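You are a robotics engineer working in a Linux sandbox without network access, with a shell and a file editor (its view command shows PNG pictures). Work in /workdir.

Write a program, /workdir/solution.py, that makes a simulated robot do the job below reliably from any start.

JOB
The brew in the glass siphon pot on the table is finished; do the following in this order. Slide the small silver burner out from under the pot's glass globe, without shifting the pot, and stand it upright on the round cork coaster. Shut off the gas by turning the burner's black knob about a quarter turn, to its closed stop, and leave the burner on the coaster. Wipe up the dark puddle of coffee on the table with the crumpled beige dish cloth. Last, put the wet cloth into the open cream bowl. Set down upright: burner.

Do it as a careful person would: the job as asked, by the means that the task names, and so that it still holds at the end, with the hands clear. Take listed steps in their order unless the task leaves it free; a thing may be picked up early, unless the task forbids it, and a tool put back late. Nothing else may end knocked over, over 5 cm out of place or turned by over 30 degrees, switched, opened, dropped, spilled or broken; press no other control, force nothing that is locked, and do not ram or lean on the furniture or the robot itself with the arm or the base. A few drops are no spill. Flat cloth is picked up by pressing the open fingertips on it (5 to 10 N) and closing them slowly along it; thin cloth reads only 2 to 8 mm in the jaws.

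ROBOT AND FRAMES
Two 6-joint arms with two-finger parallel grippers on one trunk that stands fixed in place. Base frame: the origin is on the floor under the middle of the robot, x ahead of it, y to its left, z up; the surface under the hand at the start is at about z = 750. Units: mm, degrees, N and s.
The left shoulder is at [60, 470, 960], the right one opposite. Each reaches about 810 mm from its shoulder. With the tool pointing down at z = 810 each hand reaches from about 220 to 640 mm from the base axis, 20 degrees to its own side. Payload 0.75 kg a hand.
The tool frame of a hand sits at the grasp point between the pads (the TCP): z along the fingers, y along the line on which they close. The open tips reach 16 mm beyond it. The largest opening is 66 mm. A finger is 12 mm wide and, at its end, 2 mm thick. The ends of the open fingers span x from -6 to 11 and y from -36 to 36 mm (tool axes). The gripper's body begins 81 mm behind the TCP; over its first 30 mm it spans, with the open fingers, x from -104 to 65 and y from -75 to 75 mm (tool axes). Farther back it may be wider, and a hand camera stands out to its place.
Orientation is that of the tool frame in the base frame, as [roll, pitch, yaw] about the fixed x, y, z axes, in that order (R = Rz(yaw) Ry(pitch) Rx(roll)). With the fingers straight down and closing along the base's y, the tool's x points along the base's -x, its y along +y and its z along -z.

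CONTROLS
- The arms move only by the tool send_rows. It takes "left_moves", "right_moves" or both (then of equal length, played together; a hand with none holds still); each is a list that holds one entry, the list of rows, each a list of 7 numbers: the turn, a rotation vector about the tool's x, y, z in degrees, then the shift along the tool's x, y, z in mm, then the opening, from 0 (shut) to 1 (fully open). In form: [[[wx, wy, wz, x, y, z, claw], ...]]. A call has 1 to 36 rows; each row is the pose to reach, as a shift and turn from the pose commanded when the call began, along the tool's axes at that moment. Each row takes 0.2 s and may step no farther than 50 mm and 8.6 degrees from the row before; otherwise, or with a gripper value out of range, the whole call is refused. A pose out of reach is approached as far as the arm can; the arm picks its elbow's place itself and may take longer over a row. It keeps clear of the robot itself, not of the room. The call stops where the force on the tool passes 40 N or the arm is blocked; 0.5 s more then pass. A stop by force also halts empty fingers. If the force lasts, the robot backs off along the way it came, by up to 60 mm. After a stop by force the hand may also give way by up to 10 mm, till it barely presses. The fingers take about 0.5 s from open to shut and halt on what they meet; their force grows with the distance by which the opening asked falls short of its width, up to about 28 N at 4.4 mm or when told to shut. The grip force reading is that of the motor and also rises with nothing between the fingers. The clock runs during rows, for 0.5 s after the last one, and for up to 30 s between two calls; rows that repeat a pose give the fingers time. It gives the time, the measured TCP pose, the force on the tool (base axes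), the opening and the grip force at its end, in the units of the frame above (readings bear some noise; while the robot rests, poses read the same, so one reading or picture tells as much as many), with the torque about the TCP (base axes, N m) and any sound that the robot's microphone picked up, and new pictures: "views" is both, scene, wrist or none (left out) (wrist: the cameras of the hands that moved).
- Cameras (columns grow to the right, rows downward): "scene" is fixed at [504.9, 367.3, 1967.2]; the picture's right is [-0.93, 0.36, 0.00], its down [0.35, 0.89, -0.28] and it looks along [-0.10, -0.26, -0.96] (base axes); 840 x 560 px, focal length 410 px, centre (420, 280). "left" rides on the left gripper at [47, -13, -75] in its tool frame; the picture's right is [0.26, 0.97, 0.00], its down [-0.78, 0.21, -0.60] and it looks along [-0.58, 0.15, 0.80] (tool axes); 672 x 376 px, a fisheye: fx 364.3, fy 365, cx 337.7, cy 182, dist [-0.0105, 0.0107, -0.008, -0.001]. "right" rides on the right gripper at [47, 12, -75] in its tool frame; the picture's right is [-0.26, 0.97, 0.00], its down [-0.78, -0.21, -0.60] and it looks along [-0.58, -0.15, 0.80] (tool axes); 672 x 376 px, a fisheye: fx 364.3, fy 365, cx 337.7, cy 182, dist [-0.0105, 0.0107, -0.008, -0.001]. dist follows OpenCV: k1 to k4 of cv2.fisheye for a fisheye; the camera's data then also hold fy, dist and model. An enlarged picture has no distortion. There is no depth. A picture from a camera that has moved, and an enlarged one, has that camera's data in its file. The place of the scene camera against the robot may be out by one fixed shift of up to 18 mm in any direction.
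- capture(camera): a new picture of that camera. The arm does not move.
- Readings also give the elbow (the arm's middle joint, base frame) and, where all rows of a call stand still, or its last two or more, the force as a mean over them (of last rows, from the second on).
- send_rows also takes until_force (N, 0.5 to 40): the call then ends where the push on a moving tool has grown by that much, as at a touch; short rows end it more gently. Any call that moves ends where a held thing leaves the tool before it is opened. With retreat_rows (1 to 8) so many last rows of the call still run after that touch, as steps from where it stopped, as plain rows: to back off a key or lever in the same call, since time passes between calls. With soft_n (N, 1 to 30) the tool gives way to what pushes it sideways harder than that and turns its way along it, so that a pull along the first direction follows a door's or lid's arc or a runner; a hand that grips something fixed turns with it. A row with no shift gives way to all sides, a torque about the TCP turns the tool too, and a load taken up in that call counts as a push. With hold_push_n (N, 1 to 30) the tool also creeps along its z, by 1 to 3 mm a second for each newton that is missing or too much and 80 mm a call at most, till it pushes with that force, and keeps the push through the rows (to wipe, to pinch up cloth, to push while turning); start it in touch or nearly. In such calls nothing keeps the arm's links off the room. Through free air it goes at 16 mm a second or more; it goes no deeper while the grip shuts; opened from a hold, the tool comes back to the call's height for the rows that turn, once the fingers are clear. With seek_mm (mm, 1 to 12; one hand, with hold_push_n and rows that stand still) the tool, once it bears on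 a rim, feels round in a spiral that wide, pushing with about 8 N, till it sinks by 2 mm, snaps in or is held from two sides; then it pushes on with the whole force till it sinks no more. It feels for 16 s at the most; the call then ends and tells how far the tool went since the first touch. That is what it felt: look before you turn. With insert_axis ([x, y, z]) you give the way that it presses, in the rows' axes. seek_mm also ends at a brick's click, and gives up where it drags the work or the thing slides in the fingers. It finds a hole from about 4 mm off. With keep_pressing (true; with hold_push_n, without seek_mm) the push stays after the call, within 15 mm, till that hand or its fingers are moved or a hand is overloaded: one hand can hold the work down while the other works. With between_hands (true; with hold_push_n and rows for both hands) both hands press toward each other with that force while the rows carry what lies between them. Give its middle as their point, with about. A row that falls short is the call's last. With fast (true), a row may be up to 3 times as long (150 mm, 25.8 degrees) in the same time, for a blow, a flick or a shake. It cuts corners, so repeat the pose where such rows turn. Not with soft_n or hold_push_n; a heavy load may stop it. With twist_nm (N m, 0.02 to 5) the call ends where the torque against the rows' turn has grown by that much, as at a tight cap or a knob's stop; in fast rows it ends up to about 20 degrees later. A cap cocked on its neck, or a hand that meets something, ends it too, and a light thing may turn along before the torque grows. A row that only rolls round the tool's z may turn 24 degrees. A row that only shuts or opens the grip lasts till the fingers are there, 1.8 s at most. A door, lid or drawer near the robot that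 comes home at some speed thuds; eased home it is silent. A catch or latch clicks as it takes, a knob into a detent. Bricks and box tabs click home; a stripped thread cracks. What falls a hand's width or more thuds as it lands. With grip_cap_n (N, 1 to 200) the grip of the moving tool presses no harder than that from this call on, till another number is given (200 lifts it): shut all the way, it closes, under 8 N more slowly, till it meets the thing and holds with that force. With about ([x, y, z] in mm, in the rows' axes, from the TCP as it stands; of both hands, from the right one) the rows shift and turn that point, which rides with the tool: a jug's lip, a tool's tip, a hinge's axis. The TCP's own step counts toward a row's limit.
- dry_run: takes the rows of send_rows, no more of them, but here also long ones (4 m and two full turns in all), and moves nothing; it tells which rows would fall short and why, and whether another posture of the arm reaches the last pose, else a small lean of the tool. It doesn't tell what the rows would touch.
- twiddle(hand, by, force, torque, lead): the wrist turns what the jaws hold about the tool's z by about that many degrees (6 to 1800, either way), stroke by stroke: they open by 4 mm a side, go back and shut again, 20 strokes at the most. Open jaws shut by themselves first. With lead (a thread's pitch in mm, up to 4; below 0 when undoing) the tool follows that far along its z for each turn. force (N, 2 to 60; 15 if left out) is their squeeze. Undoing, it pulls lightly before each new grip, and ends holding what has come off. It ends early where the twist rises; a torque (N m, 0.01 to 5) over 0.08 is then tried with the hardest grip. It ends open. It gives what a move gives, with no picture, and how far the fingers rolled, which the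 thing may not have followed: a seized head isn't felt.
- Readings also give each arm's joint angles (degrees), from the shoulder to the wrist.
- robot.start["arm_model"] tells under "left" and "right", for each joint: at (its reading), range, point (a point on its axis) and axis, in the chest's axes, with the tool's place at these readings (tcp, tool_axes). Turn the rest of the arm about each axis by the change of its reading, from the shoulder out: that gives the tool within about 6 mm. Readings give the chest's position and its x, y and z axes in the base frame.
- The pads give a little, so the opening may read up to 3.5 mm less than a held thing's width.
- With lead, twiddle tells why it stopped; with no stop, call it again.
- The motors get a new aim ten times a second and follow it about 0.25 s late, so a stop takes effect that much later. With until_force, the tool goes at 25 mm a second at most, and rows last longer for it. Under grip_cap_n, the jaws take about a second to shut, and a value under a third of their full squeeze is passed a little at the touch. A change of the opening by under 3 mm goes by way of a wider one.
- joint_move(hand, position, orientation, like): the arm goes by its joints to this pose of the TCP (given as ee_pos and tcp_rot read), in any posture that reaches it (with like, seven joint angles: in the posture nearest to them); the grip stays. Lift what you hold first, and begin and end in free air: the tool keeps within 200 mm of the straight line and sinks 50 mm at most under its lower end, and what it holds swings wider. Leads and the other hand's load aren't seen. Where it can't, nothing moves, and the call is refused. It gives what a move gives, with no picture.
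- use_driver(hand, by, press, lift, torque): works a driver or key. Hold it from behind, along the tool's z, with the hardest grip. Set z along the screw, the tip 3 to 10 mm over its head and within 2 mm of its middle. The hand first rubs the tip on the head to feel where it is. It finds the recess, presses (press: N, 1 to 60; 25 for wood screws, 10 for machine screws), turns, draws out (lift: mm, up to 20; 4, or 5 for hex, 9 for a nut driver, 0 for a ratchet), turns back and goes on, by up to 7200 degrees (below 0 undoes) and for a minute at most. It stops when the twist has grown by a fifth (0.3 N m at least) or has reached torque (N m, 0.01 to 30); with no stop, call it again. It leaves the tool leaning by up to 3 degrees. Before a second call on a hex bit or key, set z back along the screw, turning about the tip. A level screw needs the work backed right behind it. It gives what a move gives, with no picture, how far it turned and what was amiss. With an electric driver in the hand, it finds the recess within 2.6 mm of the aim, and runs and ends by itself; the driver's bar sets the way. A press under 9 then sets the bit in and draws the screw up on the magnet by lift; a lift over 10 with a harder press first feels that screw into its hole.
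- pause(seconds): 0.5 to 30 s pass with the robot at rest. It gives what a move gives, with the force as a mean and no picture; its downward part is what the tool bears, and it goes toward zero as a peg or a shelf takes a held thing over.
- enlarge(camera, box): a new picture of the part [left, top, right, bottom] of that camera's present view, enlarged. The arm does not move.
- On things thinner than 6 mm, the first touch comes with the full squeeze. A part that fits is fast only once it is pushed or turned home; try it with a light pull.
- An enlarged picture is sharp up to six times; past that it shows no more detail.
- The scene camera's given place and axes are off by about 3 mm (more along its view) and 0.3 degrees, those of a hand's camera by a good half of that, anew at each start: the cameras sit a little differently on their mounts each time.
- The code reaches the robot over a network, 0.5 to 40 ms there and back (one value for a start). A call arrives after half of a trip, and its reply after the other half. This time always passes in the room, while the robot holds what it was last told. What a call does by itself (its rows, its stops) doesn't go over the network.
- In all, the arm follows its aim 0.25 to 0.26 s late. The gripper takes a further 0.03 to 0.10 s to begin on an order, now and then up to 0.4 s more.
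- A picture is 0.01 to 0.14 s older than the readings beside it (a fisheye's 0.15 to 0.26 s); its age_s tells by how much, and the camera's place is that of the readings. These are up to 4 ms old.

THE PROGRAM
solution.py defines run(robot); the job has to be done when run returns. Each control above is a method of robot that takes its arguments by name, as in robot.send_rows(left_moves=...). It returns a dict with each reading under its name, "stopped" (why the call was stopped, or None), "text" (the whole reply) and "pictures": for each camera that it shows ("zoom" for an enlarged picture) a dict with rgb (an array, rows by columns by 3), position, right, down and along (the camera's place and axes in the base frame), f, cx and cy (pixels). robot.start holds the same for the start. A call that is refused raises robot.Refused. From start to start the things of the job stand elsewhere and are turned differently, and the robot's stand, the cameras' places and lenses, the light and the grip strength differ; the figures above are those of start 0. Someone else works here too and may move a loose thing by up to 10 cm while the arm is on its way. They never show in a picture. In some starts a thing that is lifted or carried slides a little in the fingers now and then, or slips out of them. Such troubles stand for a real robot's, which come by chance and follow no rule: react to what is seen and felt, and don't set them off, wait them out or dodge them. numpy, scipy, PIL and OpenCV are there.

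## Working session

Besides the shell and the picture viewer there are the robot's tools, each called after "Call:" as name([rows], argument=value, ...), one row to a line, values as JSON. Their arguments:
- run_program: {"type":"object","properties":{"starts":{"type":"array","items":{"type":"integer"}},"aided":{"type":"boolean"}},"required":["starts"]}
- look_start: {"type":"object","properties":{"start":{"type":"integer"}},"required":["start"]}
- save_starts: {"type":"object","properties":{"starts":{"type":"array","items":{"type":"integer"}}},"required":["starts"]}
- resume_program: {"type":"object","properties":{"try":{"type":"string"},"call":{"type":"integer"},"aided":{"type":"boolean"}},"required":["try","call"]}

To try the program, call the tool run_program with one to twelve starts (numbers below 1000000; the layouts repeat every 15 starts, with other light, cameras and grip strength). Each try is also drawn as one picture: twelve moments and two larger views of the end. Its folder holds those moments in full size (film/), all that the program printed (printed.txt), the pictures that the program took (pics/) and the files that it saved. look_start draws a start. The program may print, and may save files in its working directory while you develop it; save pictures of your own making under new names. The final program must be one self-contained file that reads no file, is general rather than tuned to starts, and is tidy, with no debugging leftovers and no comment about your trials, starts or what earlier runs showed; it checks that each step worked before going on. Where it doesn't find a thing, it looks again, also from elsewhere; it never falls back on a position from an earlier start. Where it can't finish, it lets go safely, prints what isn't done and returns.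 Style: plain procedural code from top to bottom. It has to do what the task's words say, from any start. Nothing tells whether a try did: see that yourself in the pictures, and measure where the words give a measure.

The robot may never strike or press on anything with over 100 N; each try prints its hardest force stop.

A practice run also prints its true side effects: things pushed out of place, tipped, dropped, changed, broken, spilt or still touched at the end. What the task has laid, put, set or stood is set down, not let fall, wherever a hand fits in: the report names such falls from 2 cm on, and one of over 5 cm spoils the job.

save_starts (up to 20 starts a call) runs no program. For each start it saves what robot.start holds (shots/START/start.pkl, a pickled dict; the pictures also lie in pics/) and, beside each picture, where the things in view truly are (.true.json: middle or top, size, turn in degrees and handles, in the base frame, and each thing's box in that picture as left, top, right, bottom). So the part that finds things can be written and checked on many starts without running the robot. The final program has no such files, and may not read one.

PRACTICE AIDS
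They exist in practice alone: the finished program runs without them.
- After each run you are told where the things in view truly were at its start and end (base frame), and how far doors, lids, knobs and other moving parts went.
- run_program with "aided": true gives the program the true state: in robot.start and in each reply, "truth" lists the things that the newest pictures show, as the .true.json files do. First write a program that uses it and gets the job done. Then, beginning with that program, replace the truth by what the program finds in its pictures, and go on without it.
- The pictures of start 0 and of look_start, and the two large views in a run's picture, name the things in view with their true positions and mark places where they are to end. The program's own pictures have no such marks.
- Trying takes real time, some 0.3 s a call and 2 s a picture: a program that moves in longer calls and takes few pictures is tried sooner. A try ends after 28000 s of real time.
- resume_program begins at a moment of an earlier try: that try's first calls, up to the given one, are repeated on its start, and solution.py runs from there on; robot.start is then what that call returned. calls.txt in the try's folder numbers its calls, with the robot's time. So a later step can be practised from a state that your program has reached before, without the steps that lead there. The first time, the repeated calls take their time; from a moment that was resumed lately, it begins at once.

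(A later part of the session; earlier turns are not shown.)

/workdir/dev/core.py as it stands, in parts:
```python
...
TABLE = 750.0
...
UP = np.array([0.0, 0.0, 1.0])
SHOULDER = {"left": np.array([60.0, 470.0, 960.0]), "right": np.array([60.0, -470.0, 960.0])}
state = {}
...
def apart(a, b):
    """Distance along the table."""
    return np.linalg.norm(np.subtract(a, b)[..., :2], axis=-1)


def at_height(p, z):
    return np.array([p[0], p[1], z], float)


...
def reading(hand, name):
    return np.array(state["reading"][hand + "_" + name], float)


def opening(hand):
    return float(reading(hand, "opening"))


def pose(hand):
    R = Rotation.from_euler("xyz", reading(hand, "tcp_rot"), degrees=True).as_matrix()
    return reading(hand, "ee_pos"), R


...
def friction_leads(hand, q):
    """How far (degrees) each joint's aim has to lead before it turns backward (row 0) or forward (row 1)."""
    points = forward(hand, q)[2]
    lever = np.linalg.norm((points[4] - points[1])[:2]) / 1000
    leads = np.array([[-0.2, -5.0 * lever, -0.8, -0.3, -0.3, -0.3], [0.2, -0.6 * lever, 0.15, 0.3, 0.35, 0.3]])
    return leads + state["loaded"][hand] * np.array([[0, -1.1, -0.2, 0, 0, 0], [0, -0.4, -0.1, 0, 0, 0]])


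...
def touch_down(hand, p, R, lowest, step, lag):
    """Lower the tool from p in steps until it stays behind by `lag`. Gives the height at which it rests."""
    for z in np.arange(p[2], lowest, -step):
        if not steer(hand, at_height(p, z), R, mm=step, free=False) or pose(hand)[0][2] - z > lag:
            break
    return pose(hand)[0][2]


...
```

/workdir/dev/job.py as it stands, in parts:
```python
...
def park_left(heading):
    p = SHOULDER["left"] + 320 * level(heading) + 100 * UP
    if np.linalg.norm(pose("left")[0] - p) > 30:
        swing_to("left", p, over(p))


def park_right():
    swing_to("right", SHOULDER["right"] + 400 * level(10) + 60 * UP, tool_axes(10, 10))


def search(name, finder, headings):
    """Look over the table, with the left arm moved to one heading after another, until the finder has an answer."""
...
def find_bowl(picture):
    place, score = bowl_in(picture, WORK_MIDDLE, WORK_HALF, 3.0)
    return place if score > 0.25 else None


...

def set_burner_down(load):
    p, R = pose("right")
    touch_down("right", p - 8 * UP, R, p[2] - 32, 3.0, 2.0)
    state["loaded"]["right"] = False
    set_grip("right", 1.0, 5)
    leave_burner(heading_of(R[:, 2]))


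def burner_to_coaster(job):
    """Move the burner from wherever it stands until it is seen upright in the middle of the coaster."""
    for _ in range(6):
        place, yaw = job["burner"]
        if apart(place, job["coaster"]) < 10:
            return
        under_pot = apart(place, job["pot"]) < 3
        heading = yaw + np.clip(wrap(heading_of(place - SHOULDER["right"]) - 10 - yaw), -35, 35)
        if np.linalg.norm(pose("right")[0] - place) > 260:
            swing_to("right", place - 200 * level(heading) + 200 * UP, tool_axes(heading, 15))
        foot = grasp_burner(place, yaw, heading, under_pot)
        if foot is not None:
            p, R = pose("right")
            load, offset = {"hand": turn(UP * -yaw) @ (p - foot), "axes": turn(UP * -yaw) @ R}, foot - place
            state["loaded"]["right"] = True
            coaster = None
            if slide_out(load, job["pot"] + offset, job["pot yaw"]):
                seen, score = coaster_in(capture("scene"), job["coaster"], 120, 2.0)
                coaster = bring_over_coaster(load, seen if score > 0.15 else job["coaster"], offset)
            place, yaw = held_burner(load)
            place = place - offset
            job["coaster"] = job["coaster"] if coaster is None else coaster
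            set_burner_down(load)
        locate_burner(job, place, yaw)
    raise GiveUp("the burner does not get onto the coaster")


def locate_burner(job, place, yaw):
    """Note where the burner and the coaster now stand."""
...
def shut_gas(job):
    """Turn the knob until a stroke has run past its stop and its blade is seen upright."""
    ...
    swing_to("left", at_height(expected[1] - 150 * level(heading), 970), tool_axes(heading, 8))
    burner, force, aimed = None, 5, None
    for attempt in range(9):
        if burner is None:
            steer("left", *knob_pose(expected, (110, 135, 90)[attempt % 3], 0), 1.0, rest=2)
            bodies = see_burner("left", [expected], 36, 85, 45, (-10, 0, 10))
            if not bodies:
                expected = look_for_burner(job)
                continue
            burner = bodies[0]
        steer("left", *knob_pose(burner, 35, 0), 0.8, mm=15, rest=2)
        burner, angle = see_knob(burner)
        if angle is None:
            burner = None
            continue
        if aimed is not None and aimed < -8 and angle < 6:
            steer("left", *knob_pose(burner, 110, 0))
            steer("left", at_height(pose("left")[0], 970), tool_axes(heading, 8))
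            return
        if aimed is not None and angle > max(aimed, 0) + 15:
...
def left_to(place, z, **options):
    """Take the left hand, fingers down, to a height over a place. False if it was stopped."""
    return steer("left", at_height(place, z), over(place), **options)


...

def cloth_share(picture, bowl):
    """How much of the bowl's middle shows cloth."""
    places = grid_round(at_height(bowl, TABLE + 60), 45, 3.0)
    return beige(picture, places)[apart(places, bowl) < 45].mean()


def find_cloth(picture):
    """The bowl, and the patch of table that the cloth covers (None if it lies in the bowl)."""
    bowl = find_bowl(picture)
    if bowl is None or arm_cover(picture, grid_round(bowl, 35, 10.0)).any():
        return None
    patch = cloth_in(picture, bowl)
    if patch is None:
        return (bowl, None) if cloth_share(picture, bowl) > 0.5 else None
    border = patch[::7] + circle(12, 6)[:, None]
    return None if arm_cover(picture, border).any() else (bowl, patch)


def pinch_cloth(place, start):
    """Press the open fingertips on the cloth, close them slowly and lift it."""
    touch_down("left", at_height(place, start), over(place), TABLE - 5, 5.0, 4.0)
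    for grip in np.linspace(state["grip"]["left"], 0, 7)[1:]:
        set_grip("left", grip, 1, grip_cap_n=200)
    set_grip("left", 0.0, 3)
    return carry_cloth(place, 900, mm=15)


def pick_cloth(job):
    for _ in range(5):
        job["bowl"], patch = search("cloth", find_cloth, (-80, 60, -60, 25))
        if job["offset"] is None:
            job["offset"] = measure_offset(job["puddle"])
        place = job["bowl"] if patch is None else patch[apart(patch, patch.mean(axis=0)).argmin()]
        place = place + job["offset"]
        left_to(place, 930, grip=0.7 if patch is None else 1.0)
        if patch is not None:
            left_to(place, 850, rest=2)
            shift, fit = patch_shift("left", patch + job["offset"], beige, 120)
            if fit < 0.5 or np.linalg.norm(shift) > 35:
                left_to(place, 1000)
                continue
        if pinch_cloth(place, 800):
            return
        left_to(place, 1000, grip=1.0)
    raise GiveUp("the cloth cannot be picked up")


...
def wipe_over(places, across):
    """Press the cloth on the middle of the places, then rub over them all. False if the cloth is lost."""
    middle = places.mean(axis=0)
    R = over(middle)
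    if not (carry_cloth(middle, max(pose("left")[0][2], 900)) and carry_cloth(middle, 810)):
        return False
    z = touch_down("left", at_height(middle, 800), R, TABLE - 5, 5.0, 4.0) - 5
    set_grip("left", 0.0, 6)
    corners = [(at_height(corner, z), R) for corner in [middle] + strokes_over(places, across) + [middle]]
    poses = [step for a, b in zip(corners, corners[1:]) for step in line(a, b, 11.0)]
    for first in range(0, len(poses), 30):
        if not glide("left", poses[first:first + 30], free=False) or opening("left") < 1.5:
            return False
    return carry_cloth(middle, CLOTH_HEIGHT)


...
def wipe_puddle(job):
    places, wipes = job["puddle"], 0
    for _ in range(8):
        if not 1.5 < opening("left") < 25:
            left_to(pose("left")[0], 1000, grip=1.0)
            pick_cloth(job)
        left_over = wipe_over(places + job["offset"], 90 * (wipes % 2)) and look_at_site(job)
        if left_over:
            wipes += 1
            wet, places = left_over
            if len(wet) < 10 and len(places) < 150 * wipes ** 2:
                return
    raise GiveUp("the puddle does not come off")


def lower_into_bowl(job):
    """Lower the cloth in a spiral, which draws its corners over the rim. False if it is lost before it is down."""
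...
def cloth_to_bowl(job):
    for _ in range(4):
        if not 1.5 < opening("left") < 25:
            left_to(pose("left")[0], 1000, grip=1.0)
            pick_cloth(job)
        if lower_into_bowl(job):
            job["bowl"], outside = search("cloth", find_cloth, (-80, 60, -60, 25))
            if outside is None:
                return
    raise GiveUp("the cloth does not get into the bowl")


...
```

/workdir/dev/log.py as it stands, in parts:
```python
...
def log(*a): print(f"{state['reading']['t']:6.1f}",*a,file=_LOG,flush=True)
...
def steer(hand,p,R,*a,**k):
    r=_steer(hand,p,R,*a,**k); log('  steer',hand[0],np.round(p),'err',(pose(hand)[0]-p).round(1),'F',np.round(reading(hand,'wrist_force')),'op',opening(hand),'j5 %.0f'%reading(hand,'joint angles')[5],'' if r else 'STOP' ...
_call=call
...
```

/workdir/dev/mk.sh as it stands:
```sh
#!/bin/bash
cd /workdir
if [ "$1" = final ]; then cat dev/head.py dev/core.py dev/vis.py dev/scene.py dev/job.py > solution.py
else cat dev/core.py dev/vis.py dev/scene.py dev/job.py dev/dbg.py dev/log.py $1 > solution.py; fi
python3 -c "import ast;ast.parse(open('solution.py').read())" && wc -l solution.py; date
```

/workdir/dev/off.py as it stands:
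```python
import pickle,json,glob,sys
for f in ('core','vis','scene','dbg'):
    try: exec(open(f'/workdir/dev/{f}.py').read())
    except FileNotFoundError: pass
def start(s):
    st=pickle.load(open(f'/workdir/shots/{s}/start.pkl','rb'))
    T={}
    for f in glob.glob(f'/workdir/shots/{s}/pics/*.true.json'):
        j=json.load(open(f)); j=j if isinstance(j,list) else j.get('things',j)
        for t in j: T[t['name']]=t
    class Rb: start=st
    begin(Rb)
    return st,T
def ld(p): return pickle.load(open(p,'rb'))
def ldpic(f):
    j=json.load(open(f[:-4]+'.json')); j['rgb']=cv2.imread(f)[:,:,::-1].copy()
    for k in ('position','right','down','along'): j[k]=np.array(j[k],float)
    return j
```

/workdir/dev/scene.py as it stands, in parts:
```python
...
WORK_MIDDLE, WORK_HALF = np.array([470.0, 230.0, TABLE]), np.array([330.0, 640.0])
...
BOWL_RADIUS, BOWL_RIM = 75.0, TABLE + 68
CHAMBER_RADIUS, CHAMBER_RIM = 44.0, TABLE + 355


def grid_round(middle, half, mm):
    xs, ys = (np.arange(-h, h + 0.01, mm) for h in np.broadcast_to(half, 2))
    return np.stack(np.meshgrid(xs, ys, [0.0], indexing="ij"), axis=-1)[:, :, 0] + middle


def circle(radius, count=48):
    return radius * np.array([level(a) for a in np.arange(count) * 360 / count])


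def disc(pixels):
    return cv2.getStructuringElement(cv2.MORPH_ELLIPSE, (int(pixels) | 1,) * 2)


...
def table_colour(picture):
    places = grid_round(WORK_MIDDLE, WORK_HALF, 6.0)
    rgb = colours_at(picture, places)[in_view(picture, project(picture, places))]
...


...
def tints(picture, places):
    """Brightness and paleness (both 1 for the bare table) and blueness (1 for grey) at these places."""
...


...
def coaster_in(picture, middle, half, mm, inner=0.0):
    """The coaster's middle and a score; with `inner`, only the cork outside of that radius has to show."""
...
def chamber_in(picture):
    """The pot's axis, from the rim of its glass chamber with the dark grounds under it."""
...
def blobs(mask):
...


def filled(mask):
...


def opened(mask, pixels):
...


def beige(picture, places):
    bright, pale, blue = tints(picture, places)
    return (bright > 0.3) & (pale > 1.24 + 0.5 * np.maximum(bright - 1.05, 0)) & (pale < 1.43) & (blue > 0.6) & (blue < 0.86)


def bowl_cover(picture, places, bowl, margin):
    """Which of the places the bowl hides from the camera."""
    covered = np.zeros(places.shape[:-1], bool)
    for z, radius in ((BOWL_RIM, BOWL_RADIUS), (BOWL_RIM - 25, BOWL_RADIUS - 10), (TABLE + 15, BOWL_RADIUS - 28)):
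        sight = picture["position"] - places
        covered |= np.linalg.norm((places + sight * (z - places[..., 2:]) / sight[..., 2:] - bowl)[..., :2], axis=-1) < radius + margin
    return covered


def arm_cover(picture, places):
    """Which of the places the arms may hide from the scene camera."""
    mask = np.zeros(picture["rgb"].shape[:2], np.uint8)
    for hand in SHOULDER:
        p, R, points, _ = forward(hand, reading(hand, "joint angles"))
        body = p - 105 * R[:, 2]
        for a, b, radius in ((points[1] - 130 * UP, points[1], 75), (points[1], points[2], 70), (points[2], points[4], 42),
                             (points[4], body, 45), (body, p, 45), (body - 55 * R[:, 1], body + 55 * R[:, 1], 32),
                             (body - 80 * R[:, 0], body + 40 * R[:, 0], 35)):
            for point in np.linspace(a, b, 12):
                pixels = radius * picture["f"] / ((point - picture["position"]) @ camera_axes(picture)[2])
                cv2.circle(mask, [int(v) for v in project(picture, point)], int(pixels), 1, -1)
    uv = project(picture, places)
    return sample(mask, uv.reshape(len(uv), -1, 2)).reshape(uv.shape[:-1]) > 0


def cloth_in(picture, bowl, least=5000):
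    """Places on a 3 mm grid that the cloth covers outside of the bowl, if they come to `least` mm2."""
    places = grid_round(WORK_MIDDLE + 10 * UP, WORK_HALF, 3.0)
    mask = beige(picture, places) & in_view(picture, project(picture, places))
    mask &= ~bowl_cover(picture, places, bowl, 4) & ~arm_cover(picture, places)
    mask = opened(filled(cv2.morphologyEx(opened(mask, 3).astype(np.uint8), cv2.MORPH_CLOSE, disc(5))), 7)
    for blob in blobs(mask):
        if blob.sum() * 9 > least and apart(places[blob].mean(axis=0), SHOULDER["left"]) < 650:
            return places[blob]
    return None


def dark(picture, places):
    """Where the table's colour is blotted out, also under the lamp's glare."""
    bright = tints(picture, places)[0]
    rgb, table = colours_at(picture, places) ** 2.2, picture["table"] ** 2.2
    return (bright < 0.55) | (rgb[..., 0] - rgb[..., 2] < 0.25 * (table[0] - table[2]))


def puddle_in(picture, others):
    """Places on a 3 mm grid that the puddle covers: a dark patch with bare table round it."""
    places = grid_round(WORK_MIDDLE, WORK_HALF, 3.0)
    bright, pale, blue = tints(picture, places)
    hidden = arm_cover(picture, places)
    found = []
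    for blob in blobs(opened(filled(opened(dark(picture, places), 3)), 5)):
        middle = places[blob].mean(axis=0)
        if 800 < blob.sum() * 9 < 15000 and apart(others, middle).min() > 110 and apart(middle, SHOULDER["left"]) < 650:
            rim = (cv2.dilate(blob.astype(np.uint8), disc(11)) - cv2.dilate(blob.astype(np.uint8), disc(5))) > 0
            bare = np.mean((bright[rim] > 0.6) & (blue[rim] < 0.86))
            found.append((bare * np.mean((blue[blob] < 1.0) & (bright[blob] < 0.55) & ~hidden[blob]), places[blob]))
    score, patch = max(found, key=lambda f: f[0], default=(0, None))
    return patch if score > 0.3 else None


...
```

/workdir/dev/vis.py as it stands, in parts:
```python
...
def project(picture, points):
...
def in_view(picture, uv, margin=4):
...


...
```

View /workdir/pics/a.png

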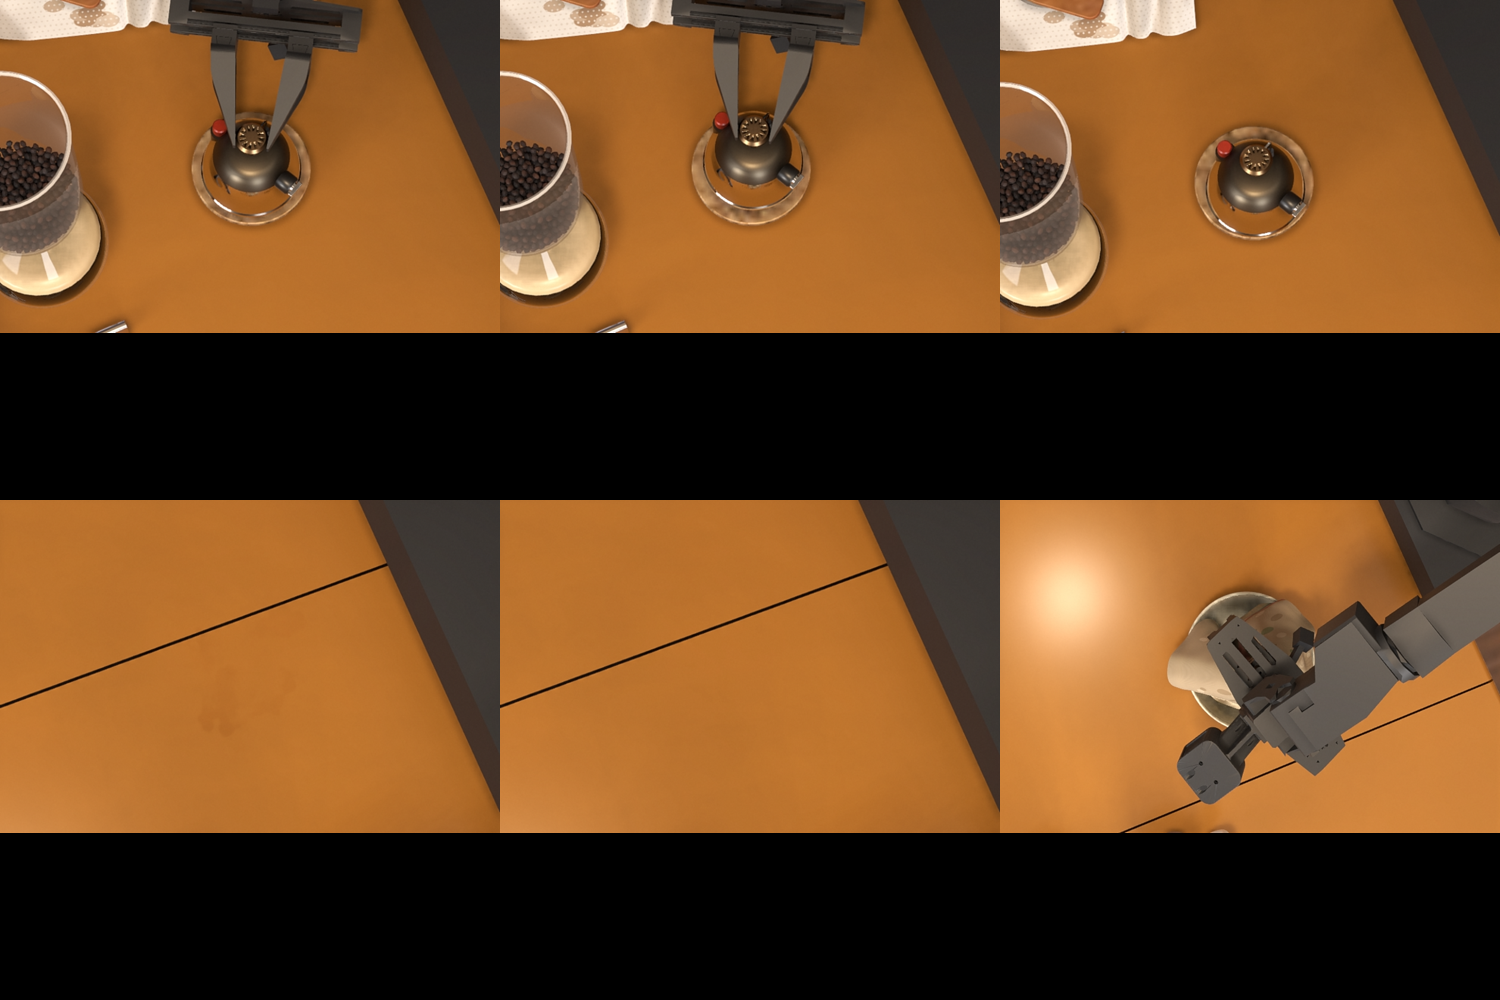

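```bash
cd /workdir; cat dev/c4.py; cat > dev/c8.py <<'E'
exec(open('/workdir/dev/off.py').read())
exec(open('/workdir/dev/job.py').read())
def stats(pic,tag,bowl=None):
    pic['table']=table_colour(pic)
    if bowl is None: bowl=find_bowl(pic)
    if bowl is None: print(tag,'no bowl'); return
    places = grid_round(WORK_MIDDLE + 10 * UP, WORK_HALF, 3.0)
    mask = beige(pic, places) & in_view(pic, project(pic, places))
    mask &= ~bowl_cover(pic, places, bowl, 4) & ~arm_cover(pic, places)
    mask = opened(filled(cv2.morphologyEx(opened(mask, 3).astype(np.uint8), cv2.MORPH_CLOSE, disc(5))), 7)
    br,pa,bl=tints(pic,places)
    out=[]
    for blob in blobs(mask)[:4]:
        b=blob.astype(np.uint8)
        rim=(cv2.dilate(b,disc(7))-cv2.dilate(b,disc(3)))>0
        inn=(b-cv2.erode(b,disc(5)))>0
        out.append('%d@%s br%.2f in%.2f out%.2f bare%.2f'%(blob.sum()*9,places[blob].mean(0)[:2].round(),np.median(br[blob]),np.median(pa[inn]),np.median(pa[rim]),np.mean(pa[rim]<1.12)))
    pl = grid_round(at_height(bowl, TABLE + 60), 45, 3.0); m=apart(pl,bowl)<45
    b2,p2,l2=tints(pic,pl)
    print(tag,'tab',pic['table'].round(),'share %.2f'%cloth_share(pic,bowl),'br %.2f sd %.2f pale %.2f'%(np.median(b2[m]),b2[m].std(),np.median(p2[m])),'cover',arm_cover(pic, grid_round(bowl, 35, 10.0)).any(),'|',' | '.join(out))
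for s in range(35):
    st,T=start(s); stats(st['pictures']['scene'],s)
st,T=start(0)
for h in SHOULDER: state['reading']=dict(state['reading']); 
state['reading']['left_joint angles']=[80,-6,0,99,0,89,0]
for f in ('105','190'): stats(ldpic(f'/workdir/runs/013_start0/pics/{f}_scene.png'),f)
E
python3 dev/c8.py
```

```text
exec(open('/workdir/dev/off.py').read())
import time
def test(tag,pic,T):
    t0=time.time(); out=f'{tag} '
    def e(p,n): return (p-T[n]['centre'])[:2].round() if n in T else '?'
    B,q=chamber_in(pic); out+=f'pot {e(B,"glass brewing chamber")} {q:.2f} '
    C,q=coaster_in(pic,WORK_MIDDLE,WORK_HALF,3.0); out+=f'coa {e(C,"coaster")} {q:.2f} '
    W,q=bowl_in(pic,WORK_MIDDLE,WORK_HALF,3.0); out+=f'bowl {e(W,"cream waste bowl")} {q:.2f} '
    L=cloth_in(pic,W); out+='cloth '+(f'{e(L.mean(0),"beige dish cloth")} {len(L)*9//1000} ' if L is not None else 'None ')
    P=puddle_in(pic,[B]); out+='pud '+(f'{(P.mean(0)-B)[:2].round()} {len(P)*4}' if P is not None else 'None')
    print(out,'%.1f'%(time.time()-t0))
np.set_printoptions(precision=0)
for s in range(35):
    st,T=start(s); test(s,st['pictures']['scene'],T)
for r in sorted(glob.glob('runs/01[12]_*')):
    for n in 'AB': test(r[-2:]+n,ld(f'{r}/{n}.pkl'),ld(r+'/T.pkl'))
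0 tab [198. 123.  51.] share 0.13 br 1.28 sd 0.04 pale 1.49 cover False | 37998@[482. 389.] br1.04 in1.33 out1.09 bare0.61 | 5670@[520. -28.] br0.84 in1.33 out1.34 bare0.34 | 495@[ 472. -275.] br1.08 in1.34 out1.39 bare0.12 | 477@[ 506. -299.] br1.12 in1.38 out1.37 bare0.17
1 tab [162. 103.  43.] share 0.20 br 1.26 sd 0.07 pale 1.45 cover False | 37989@[540. 339.] br1.05 in1.31 out1.10 bare0.60 | 6795@[621. -61.] br0.70 in1.31 out1.17 bare0.33 | 810@[ 534. -318.] br0.99 in1.34 out1.45 bare0.00 | 297@[ 569. -341.] br1.10 in1.38 out1.39 bare0.09
2 tab [195. 127.  55.] share 0.30 br 1.26 sd 0.05 pale 1.45 cover False | 37539@[488. 399.] br1.06 in1.31 out1.10 bare0.62 | 5697@[562.   1.] br0.73 in1.30 out1.21 bare0.30 | 360@[ 484. -260.] br1.07 in1.31 out1.36 bare0.10
3 tab [180. 110.  46.] share 0.23 br 1.31 sd 0.06 pale 1.46 cover False | 37557@[496. 397.] br1.08 in1.33 out1.11 bare0.54 | 3996@[545.  13.] br0.95 in1.30 out1.16 bare0.44 | 531@[ 487. -257.] br1.04 in1.35 out1.45 bare0.05 | 297@[ 521. -281.] br1.05 in1.36 out1.39 bare0.12
4 tab [126.  79.  32.] share 0.05 br 1.29 sd 0.05 pale 1.48 cover False | 37935@[490. 448.] br1.07 in1.33 out1.10 bare0.56 | 5229@[564.  46.] br1.00 in1.33 out1.12 bare0.50 | 459@[ 491. -215.] br1.06 in1.36 out1.43 bare0.09
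5 tab [184. 118.  50.] share 0.31 br 1.32 sd 0.06 pale 1.45 cover False | 37638@[541. 458.] br1.09 in1.33 out1.10 bare0.58 | 4869@[627.  68.] br1.00 in1.30 out1.15 bare0.47
6 tab [177. 112.  47.] share 0.11 br 1.25 sd 0.06 pale 1.47 cover False | 37359@[534. 338.] br1.07 in1.33 out1.09 bare0.64 | 5373@[600. -64.] br0.99 in1.31 out1.14 bare0.46 | 459@[ 530. -323.] br1.09 in1.32 out1.38 bare0.14
7 tab [157. 101.  42.] share 0.03 br 1.24 sd 0.07 pale 1.47 cover False | 37890@[543. 388.] br1.06 in1.33 out1.09 bare0.62 | 5616@[621. -26.] br1.00 in1.31 out1.12 bare0.49 | 297@[ 539. -275.] br1.09 in1.35 out1.40 bare0.06
8 tab [162.  98.  38.] share 0.05 br 1.29 sd 0.06 pale 1.48 cover False | 37161@[484. 355.] br1.03 in1.34 out1.08 bare0.63 | 7668@[531. -67.] br0.85 in1.31 out1.06 bare0.56 | 432@[ 480. -302.] br1.10 in1.36 out1.40 bare0.10
9 tab [179. 114.  47.] share 0.11 br 1.23 sd 0.06 pale 1.47 cover False | 37341@[475. 388.] br1.05 in1.32 out1.11 bare0.53 | 5184@[523.  -9.] br1.03 in1.33 out1.14 bare0.46 | 540@[ 468. -275.] br1.13 in1.36 out1.42 bare0.03 | 531@[ 503. -299.] br1.15 in1.35 out1.34 bare0.24
10 tab [180. 117.  51.] share 0.25 br 1.28 sd 0.06 pale 1.45 cover False | 37476@[546. 392.] br1.06 in1.31 out1.12 bare0.51 | 5310@[619.  -1.] br0.83 in1.31 out1.18 bare0.31 | 477@[ 542. -269.] br1.03 in1.33 out1.38 bare0.11 | 414@[ 580. -296.] br1.12 in1.34 out1.33 bare0.19
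11 tab [173. 109.  45.] share 0.21 br 1.25 sd 0.06 pale 1.46 cover False | 37593@[499. 399.] br1.06 in1.31 out1.11 bare0.57 | 4329@[552.  18.] br0.94 in1.31 out1.15 bare0.41 | 594@[ 529. -286.] br1.11 in1.35 out1.36 bare0.21
12 tab [175. 114.  50.] share 0.34 br 1.29 sd 0.07 pale 1.45 cover False | 31275@[492. 422.] br1.08 in1.33 out1.14 bare0.44 | 3771@[573.   8.] br0.92 in1.29 out1.21 bare0.33
13 tab [197. 123.  50.] share 0.16 br 1.27 sd 0.04 pale 1.47 cover False | 36315@[550. 396.] br1.08 in1.34 out1.11 bare0.55 | 3825@[614.  -5.] br1.01 in1.33 out1.30 bare0.28 | 585@[ 546. -262.] br1.12 in1.33 out1.38 bare0.12 | 378@[ 576. -282.] br1.14 in1.38 out1.39 bare0.11
14 tab [190. 115.  47.] share 0.32 br 1.29 sd 0.07 pale 1.45 cover False | 37314@[533. 406.] br1.07 in1.31 out1.14 bare0.39 | 6012@[610.  30.] br0.76 in1.30 out1.17 bare0.37 | 1566@[ 548. -266.] br1.06 in1.38 out1.36 bare0.19 | 495@[ 468. -181.] br1.18 in1.38 out1.33 bare0.18
15 tab [173. 106.  44.] share 0.14 br 1.32 sd 0.05 pale 1.47 cover False | 21465@[493. 447.] br1.09 in1.34 out1.17 bare0.37 | 5427@[543.  21.] br0.87 in1.29 out1.13 bare0.48 | 297@[539. 763.] br0.87 in1.28 out1.34 bare0.00
16 tab [166. 108.  45.] share 0.12 br 1.27 sd 0.06 pale 1.46 cover False | 37539@[549. 349.] br1.07 in1.32 out1.11 bare0.58 | 4320@[607. -43.] br1.03 in1.33 out1.19 bare0.38 | 378@[ 544. -312.] br1.11 in1.32 out1.38 bare0.03
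17 tab [168. 106.  41.] share 0.01 br 1.33 sd 0.07 pale 1.48 cover False | 37638@[479. 408.] br1.12 in1.35 out1.04 bare0.78 | 2511@[147. 543.] br0.33 in1.27 out1.03 bare0.74 | 1881@[147. 346.] br0.33 in1.27 out1.05 bare0.57 | 1683@[516.  30.] br1.03 in1.38 out1.41 bare0.09
18 tab [166. 106.  46.] share 0.26 br 1.30 sd 0.07 pale 1.45 cover False | 14706@[508. 440.] br1.11 in1.35 out1.18 bare0.35 | 2358@[529.  15.] br0.96 in1.30 out1.22 bare0.28
19 tab [155.  99.  40.] share 0.00 br 1.34 sd 0.06 pale 1.49 cover False | 37629@[486. 451.] br1.10 in1.35 out1.04 bare0.94 | 1836@[512.  74.] br1.18 in1.38 out1.39 bare0.25
20 tab [163. 107.  46.] share 0.55 br 1.27 sd 0.09 pale 1.43 cover True | 14625@[573. 475.] br1.14 in1.35 out1.15 bare0.44 | 3681@[638.  70.] br0.88 in1.28 out1.22 bare0.28 | 1710@[622. 792.] br0.87 in1.26 out1.31 bare0.06 | 1224@[351. 341.] br0.40 in1.30 out1.24 bare0.02
21 tab [180. 112.  47.] share 0.29 br 1.27 sd 0.08 pale 1.44 cover True | 26802@[551. 375.] br1.09 in1.34 out1.10 bare0.58 | 5859@[626. -26.] br0.70 in1.31 out1.15 bare0.42 | 1269@[ 558. -317.] br1.07 in1.36 out1.38 bare0.20 | 702@[ 438. -309.] br0.75 in1.36 out1.43 bare0.08
22 tab [182. 111.  43.] share 0.13 br 1.28 sd 0.06 pale 1.46 cover False | 37269@[545. 391.] br1.09 in1.33 out1.08 bare0.65 | 11061@[627. -52.] br0.61 in1.31 out1.13 bare0.48 | 792@[ 442. -268.] br0.80 in1.39 out1.42 bare0.13 | 540@[ 576. -294.] br1.15 in1.36 out1.36 bare0.24
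23 tab [160. 100.  41.] share 0.07 br 1.30 sd 0.06 pale 1.48 cover False | 37359@[492. 357.] br1.03 in1.34 out1.09 bare0.63 | 5688@[562. -59.] br0.97 in1.31 out1.13 bare0.48 | 486@[ 488. -299.] br1.04 in1.33 out1.39 bare0.14
24 tab [165.  99.  39.] share 0.37 br 1.29 sd 0.07 pale 1.44 cover False | 11367@[527. 450.] br1.12 in1.34 out1.16 bare0.43 | 7821@[608. -13.] br0.59 in1.30 out1.20 bare0.31 | 7506@[162. 317.] br0.48 in1.40 out1.16 bare0.36 | 2853@[446. 293.] br1.07 in1.33 out1.09 bare0.54
25 tab [167. 113.  48.] share 0.21 br 1.29 sd 0.06 pale 1.46 cover False | 37800@[534. 407.] br1.08 in1.32 out1.11 bare0.57 | 1188@[562.  30.] br0.98 in1.31 out1.33 bare0.24 | 297@[ 533. -254.] br1.12 in1.36 out1.39 bare0.02
26 tab [186. 119.  49.] share 0.15 br 1.29 sd 0.06 pale 1.47 cover False | 36774@[493. 390.] br1.08 in1.32 out1.12 bare0.51 | 4653@[546.   7.] br0.98 in1.31 out1.19 bare0.38 | 657@[ 485. -265.] br0.94 in1.35 out1.45 bare0.06 | 378@[ 520. -286.] br1.11 in1.38 out1.39 bare0.11
27 tab [166. 107.  46.] share 0.46 br 1.22 sd 0.07 pale 1.43 cover True | 13194@[529. 454.] br1.09 in1.35 out1.07 bare0.57 | 4221@[590.  25.] br0.91 in1.29 out1.22 bare0.36 | 360@[570. 772.] br0.79 in1.27 out1.28 bare0.00
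28 tab [185. 120.  53.] share 0.33 br 1.27 sd 0.06 pale 1.45 cover False | 36261@[532. 397.] br1.05 in1.31 out1.16 bare0.34 | 3906@[590.  27.] br0.86 in1.28 out1.19 bare0.39 | 738@[680.  26.] br0.59 in1.28 out1.22 bare0.31
29 tab [156. 105.  42.] share 0.06 br 1.26 sd 0.06 pale 1.48 cover False | 37512@[541. 401.] br1.08 in1.33 out1.10 bare0.61 | 5616@[607.  -9.] br1.01 in1.30 out1.17 bare0.39 | 540@[ 534. -260.] br1.06 in1.35 out1.39 bare0.16
30 tab [183. 119.  50.] share 0.13 br 1.27 sd 0.05 pale 1.47 cover False | 37476@[489. 393.] br1.03 in1.33 out1.07 bare0.69 | 1440@[500.   6.] br1.08 in1.34 out1.33 bare0.40 | 981@[550.   0.] br1.15 in1.39 out1.40 bare0.10 | 378@[ 480. -270.] br1.08 in1.35 out1.38 bare0.11
31 tab [176. 111.  45.] share 0.15 br 1.29 sd 0.06 pale 1.46 cover False | 36657@[538. 353.] br1.06 in1.32 out1.10 bare0.66 | 6516@[605. -45.] br0.77 in1.31 out1.14 bare0.45 | 675@[ 566. -322.] br1.09 in1.37 out1.39 bare0.17 | 603@[ 537. -301.] br1.11 in1.35 out1.40 bare0.12
32 tab [180. 115.  50.] share 0.22 br 1.32 sd 0.07 pale 1.45 cover False | 37440@[482. 396.] br1.10 in1.33 out1.12 bare0.51 | 5076@[559.  -5.] br1.02 in1.30 out1.15 bare0.42
33 tab [170. 110.  49.] share 0.28 br 1.29 sd 0.06 pale 1.45 cover False | 37251@[487. 401.] br1.06 in1.31 out1.12 bare0.50 | 3087@[538.  28.] br1.05 in1.33 out1.18 bare0.37 | 297@[ 479. -257.] br1.05 in1.32 out1.37 bare0.06
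34 tab [169. 104.  41.] share 0.05 br 1.36 sd 0.06 pale 1.48 cover False | 32796@[499. 465.] br1.12 in1.36 out1.10 bare0.56 | 792@[553.  83.] br1.21 in1.39 out1.37 bare0.15 | 378@[ 388. -196.] br0.81 in1.38 out1.45 bare0.03 | 378@[ 486. -196.] br1.18 in1.36 out1.39 bare0.09
105 tab [199. 123.  51.] share 0.09 br 1.28 sd 0.03 pale 1.52 cover False | 38223@[483. 389.] br1.06 in1.33 out1.10 bare0.60 | 5868@[521. -28.] br0.89 in1.33 out1.35 bare0.34 | 1395@[338. -21.] br0.59 in1.31 out1.07 bare0.65 | 495@[ 472. -275.] br1.11 in1.35 out1.39 bare0.13
190 tab [202. 126.  52.] share 0.93 br 0.87 sd 0.17 pale 1.34 cover False | 6012@[521. -28.] br0.90 in1.32 out1.33 bare0.35 | 5013@[571. 424.] br1.26 in1.37 out1.30 bare0.00 | 1314@[338. -20.] br0.59 in1.32 out1.08 bare0.61 | 495@[ 472. -275.] br1.10 in1.34 out1.39 bare0.12
```

```bash
cd /workdir; python3 - <<'E'
import re
def sub(f,a,b):
    s=open(f).read(); assert s.count(a)==1,(f,a,s.count(a)); open(f,'w').write(s.replace(a,b))
sub('dev/core.py','''    """Lower the tool from p in steps until it stays behind by `lag`. Gives the height at which it rests."""
    for z in np.arange(p[2], lowest, -step):
        if not steer(hand, at_height(p, z), R, mm=step, free=False) or pose(hand)[0][2] - z > lag:
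            break
    return pose(hand)[0][2]
''','''    """Lower the tool from p in steps until it stays `lag` farther behind than in free air. Gives its height then."""
    behind = []
    for z in np.arange(p[2], lowest, -step):
        moved = steer(hand, at_height(p, z), R, mm=step, free=False)
        behind.append(pose(hand)[0][2] - z)
        if not moved or behind[-1] > np.clip(np.median(behind[:-1] or behind), 0, 7) + lag:
            break
    return pose(hand)[0][2]
''')
sub('dev/core.py','[[0, -1.1, -0.2, 0, 0, 0], [0, -0.4, -0.1, 0, 0, 0]]','[[0, -0.9, -0.2, 0, 0, 0], [0, -0.2, -0.1, 0, 0, 0]]')
s=open('dev/scene.py').read()
a=s.index('def bowl_cover'); b=s.index('def arm_cover')
s=s[:a]+'''def round_cover(picture, places, axis, shape):
    """Which of the places a round thing hides from the camera; its shape is a list of (height, radius)."""
    covered = np.zeros(places.shape[:-1], bool)
    sight = picture["position"] - places
    for height, radius in shape:
        covered |= apart(places + sight * (TABLE + height - places[..., 2:]) / sight[..., 2:], axis) < radius
    return covered


'''+s[b:]
a=s.index('def cloth_in'); b=s.index('def dark')
s=s[:a]+'''def cloth_in(picture, things):
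    """Places on a 3 mm grid that the cloth covers beside the round things [(axis, shape), ...], or None."""
    places = grid_round(WORK_MIDDLE + 10 * UP, WORK_HALF, 3.0)
    free = in_view(picture, project(picture, places)) & ~arm_cover(picture, places)
    for axis, shape in things:
        free &= ~round_cover(picture, places, axis, shape)
    mask = cv2.morphologyEx(opened(beige(picture, places) & free, 3).astype(np.uint8), cv2.MORPH_CLOSE, disc(5))
    pale = tints(picture, places)[1]
    for blob in blobs(opened(filled(mask), 7)):
        inside, outside = blob & ~grown(~blob, 5), grown(blob, 7) & ~grown(blob, 3) & free
        if blob.sum() * 9 > 2500 and apart(places[blob].mean(axis=0), SHOULDER["left"]) < 680 and outside.any():
            # The lamp's glare has the cloth's colour too, but no clear edge.
            if np.median(pale[blob & ~inside]) - np.percentile(pale[outside], 35) > 0.14:
                return places[blob]
    return None


'''+s[b:]
s=s.replace('''def beige(picture''','''def grown(mask, pixels):
    return cv2.dilate(mask.astype(np.uint8), disc(pixels)) > 0


def beige(picture''')
s=s.replace('''rim = (cv2.dilate(blob.astype(np.uint8), disc(11)) - cv2.dilate(blob.astype(np.uint8), disc(5))) > 0''','''rim = grown(blob, 11) & ~grown(blob, 5)''')
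s=s.replace('''CHAMBER_RADIUS, CHAMBER_RIM = 44.0, TABLE + 355
''','''CHAMBER_RADIUS, CHAMBER_RIM = 44.0, TABLE + 355
BOWL_SHAPE = [(68, 79), (43, 69), (15, 51)]
POT_SHAPE = [(10, 85)] + [(height, 62) for height in range(40, 370, 30)]
COASTER_SHAPE = [(10, 58), (50, 45), (85, 25)]
''')
open('dev/scene.py','w').write(s)
s=open('dev/job.py').read()
a=s.index('def cloth_share'); b=s.index('def pinch_cloth')
s=s[:a]+'''def cloth_share(picture, bowl):
    """How much of the bowl's middle shows cloth."""
    places = grid_round(at_height(bowl, TABLE + 50), 45, 3.0)
    return (beige(picture, places) & (tints(picture, places)[0] < 1.12))[apart(places, bowl) < 45].mean()


def find_cloth(picture, job):
    """The bowl, and the patch of table that the cloth covers (None if it lies in the bowl)."""
    bowl = find_bowl(picture)
    if bowl is None or arm_cover(picture, grid_round(bowl, 35, 10.0)).any():
        return None
    patch = cloth_in(picture, [(bowl, BOWL_SHAPE), (job["pot"], POT_SHAPE), (job["coaster"], COASTER_SHAPE)])
    if cloth_share(picture, bowl) > 0.5 and (patch is None or apart(patch, bowl).min() > 120):
        return bowl, None
    if patch is None or arm_cover(picture, patch[::7] + circle(12, 6)[:, None]).any():
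        return None
    return bowl, patch


def look_for_cloth(job):
    job["bowl"], patch = search("cloth", lambda picture: find_cloth(picture, job), (-80, 60, -60, 25))
    return patch


'''+s[b:]
s=s.replace('''        job["bowl"], patch = search("cloth", find_cloth, (-80, 60, -60, 25))
''','''        if pose("left")[0][2] < 970 or state["grip"]["left"] < 1:
            left_to(pose("left")[0], max(pose("left")[0][2], 1000), grip=1.0)
        patch = look_for_cloth(job)
''')
s=s.replace('''                left_to(place, 1000)
                continue
        if pinch_cloth(place, 800):
            return
        left_to(place, 1000, grip=1.0)
''','''                continue
        if pinch_cloth(place, 800):
            return
''')
s=s.replace('''            left_to(pose("left")[0], 1000, grip=1.0)
            pick_cloth(job)''','''            pick_cloth(job)''')
s=s.replace('''        if lower_into_bowl(job):
            job["bowl"], outside = search("cloth", find_cloth, (-80, 60, -60, 25))
            if outside is None:
                return
''','''        if lower_into_bowl(job) and look_for_cloth(job) is None:
            return
''')
s=s.replace('''def set_burner_down(load):
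    p, R = pose("right")
    touch_down("right", p - 8 * UP, R, p[2] - 32, 3.0, 2.0)
''','''def set_burner_down():
    p, R = pose("right")
    if opening("right") > 8:
        touch_down("right", p - 3 * UP, R, p[2] - 32, 2.5, 3.0)
''').replace('set_burner_down(load)','set_burner_down()')
s=s.replace('''def burner_to_coaster(job):
    """Move the burner from wherever it stands until it is seen upright in the middle of the coaster."""
    for _ in range(6):
        place, yaw = job["burner"]
        if apart(place, job["coaster"]) < 10:
            return
''','''def burner_to_coaster(job, within):
    """Move the burner from wherever it stands until it is seen upright within some mm of the coaster's middle."""
    for attempt in range(7):
        place, yaw = job["burner"]
        if apart(place, job["coaster"]) < within + attempt:
            if attempt:
                park_right()
            return
''')
s=s.replace('''        burner_to_coaster(job)
        park_right()
        to_do.pop(0)
        shut_gas(job)
        park_left(-80)
''','''        burner_to_coaster(job, 8)
        to_do.pop(0)
        shut_gas(job)
        park_left(-80)
        locate_burner(job, *job["burner"])
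        burner_to_coaster(job, 14)
''')
s=s.replace('TABLE - 5, 5.0, 4.0) - 5','TABLE - 5, 5.0, 4.0) - 4')
open('dev/job.py','w').write(s)
s=open('dev/log.py').read()
s=s.replace("""'j5 %.0f'%reading(hand,'joint angles')[5],""","""'j5 %.0f'%reading(hand,'joint angles')[5],'L',state['learnt'][hand][:,1:3].ravel().round(1),""")
open('dev/log.py','w').write(s)
E
cat > dev/c8.py <<'E'
exec(open('/workdir/dev/off.py').read())
exec(open('/workdir/dev/job.py').read())
def stats(pic,tag,T):
    pic['table']=table_colour(pic)
    job={'pot':chamber_in(pic)[0],'coaster':coaster_in(pic,WORK_MIDDLE,WORK_HALF,3.0)[0]}
    bowl=find_bowl(pic)
    patch = cloth_in(pic, [(bowl, BOWL_SHAPE), (job["pot"], POT_SHAPE), (job["coaster"], COASTER_SHAPE)])
    print(tag,'share %.2f'%cloth_share(pic,bowl),None if patch is None else ((patch.mean(0)-T['beige dish cloth']['centre'])[:2].round(),len(patch)*9))
for s in range(0,35):
    st,T=start(s); stats(st['pictures']['scene'],s,T)
st,T=start(0)
state['reading']=dict(state['reading']); 
state['reading']['left_joint angles']=[80,-6,0,99,0,89,0]
for f in ('105','190'): stats(ldpic(f'/workdir/runs/013_start0/pics/{f}_scene.png'),f,T)
E
python3 dev/c8.py | tr '\n' ';'; dev/mk.sh
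```

```text
0 share 0.00 (array([-14.,  -0.]), 37998);1 share 0.00 (array([-6., -0.]), 37989);2 share 0.01 (array([-8., 11.]), 37539);3 share 0.00 (array([0., 9.]), 37557);4 share 0.00 (array([-6.,  9.]), 37935);5 share 0.00 (array([-5., 20.]), 37638);6 share 0.01 (array([-12.,   0.]), 37359);7 share 0.01 (array([-3.,  0.]), 37890);8 share 0.00 (array([-12.,  16.]), 37161);9 share 0.01 (array([-21.,   0.]), 37341);10 share 0.00 (array([0., 4.]), 37476);11 share 0.01 (array([ 3., 10.]), 37593);12 share 0.00 (array([-4., 34.]), 31275);13 share 0.00 (array([5., 7.]), 36315);14 share 0.00 (array([-13.,  17.]), 37314);15 share 0.00 (array([-3., 58.]), 21465);16 share 0.01 (array([ 3., 10.]), 37539);17 share 0.00 (array([-17.,  20.]), 37638);18 share 0.00 (array([12., 52.]), 14706);19 share 0.00 (array([-10.,  13.]), 37629);20 share 0.00 (array([27., 36.]), 14625);21 share 0.00 (array([ 5., 37.]), 26802);22 share 0.01 (array([-1.,  3.]), 37269);23 share 0.00 (array([-4., 19.]), 37359);24 share 0.00 (array([31., 62.]), 11367);25 share 0.00 (array([-12.,  19.]), 37800);26 share 0.00 (array([-3.,  1.]), 36774);27 share 0.03 (array([33., 66.]), 13194);28 share 0.00 (array([-13.,   8.]), 36261);29 share 0.00 (array([-5., 12.]), 37512);30 share 0.00 (array([-7.,  4.]), 37476);31 share 0.00 (array([-8., 15.]), 36657);32 share 0.00 (array([-14.,   7.]), 37440);33 share 0.00 (array([-9., 13.]), 37251);34 share 0.00 (array([ 3., 26.]), 32796);105 share 0.00 (array([-13.,  -0.]), 38223);190 share 0.84 None;1377 solution.py
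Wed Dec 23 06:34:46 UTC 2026
```

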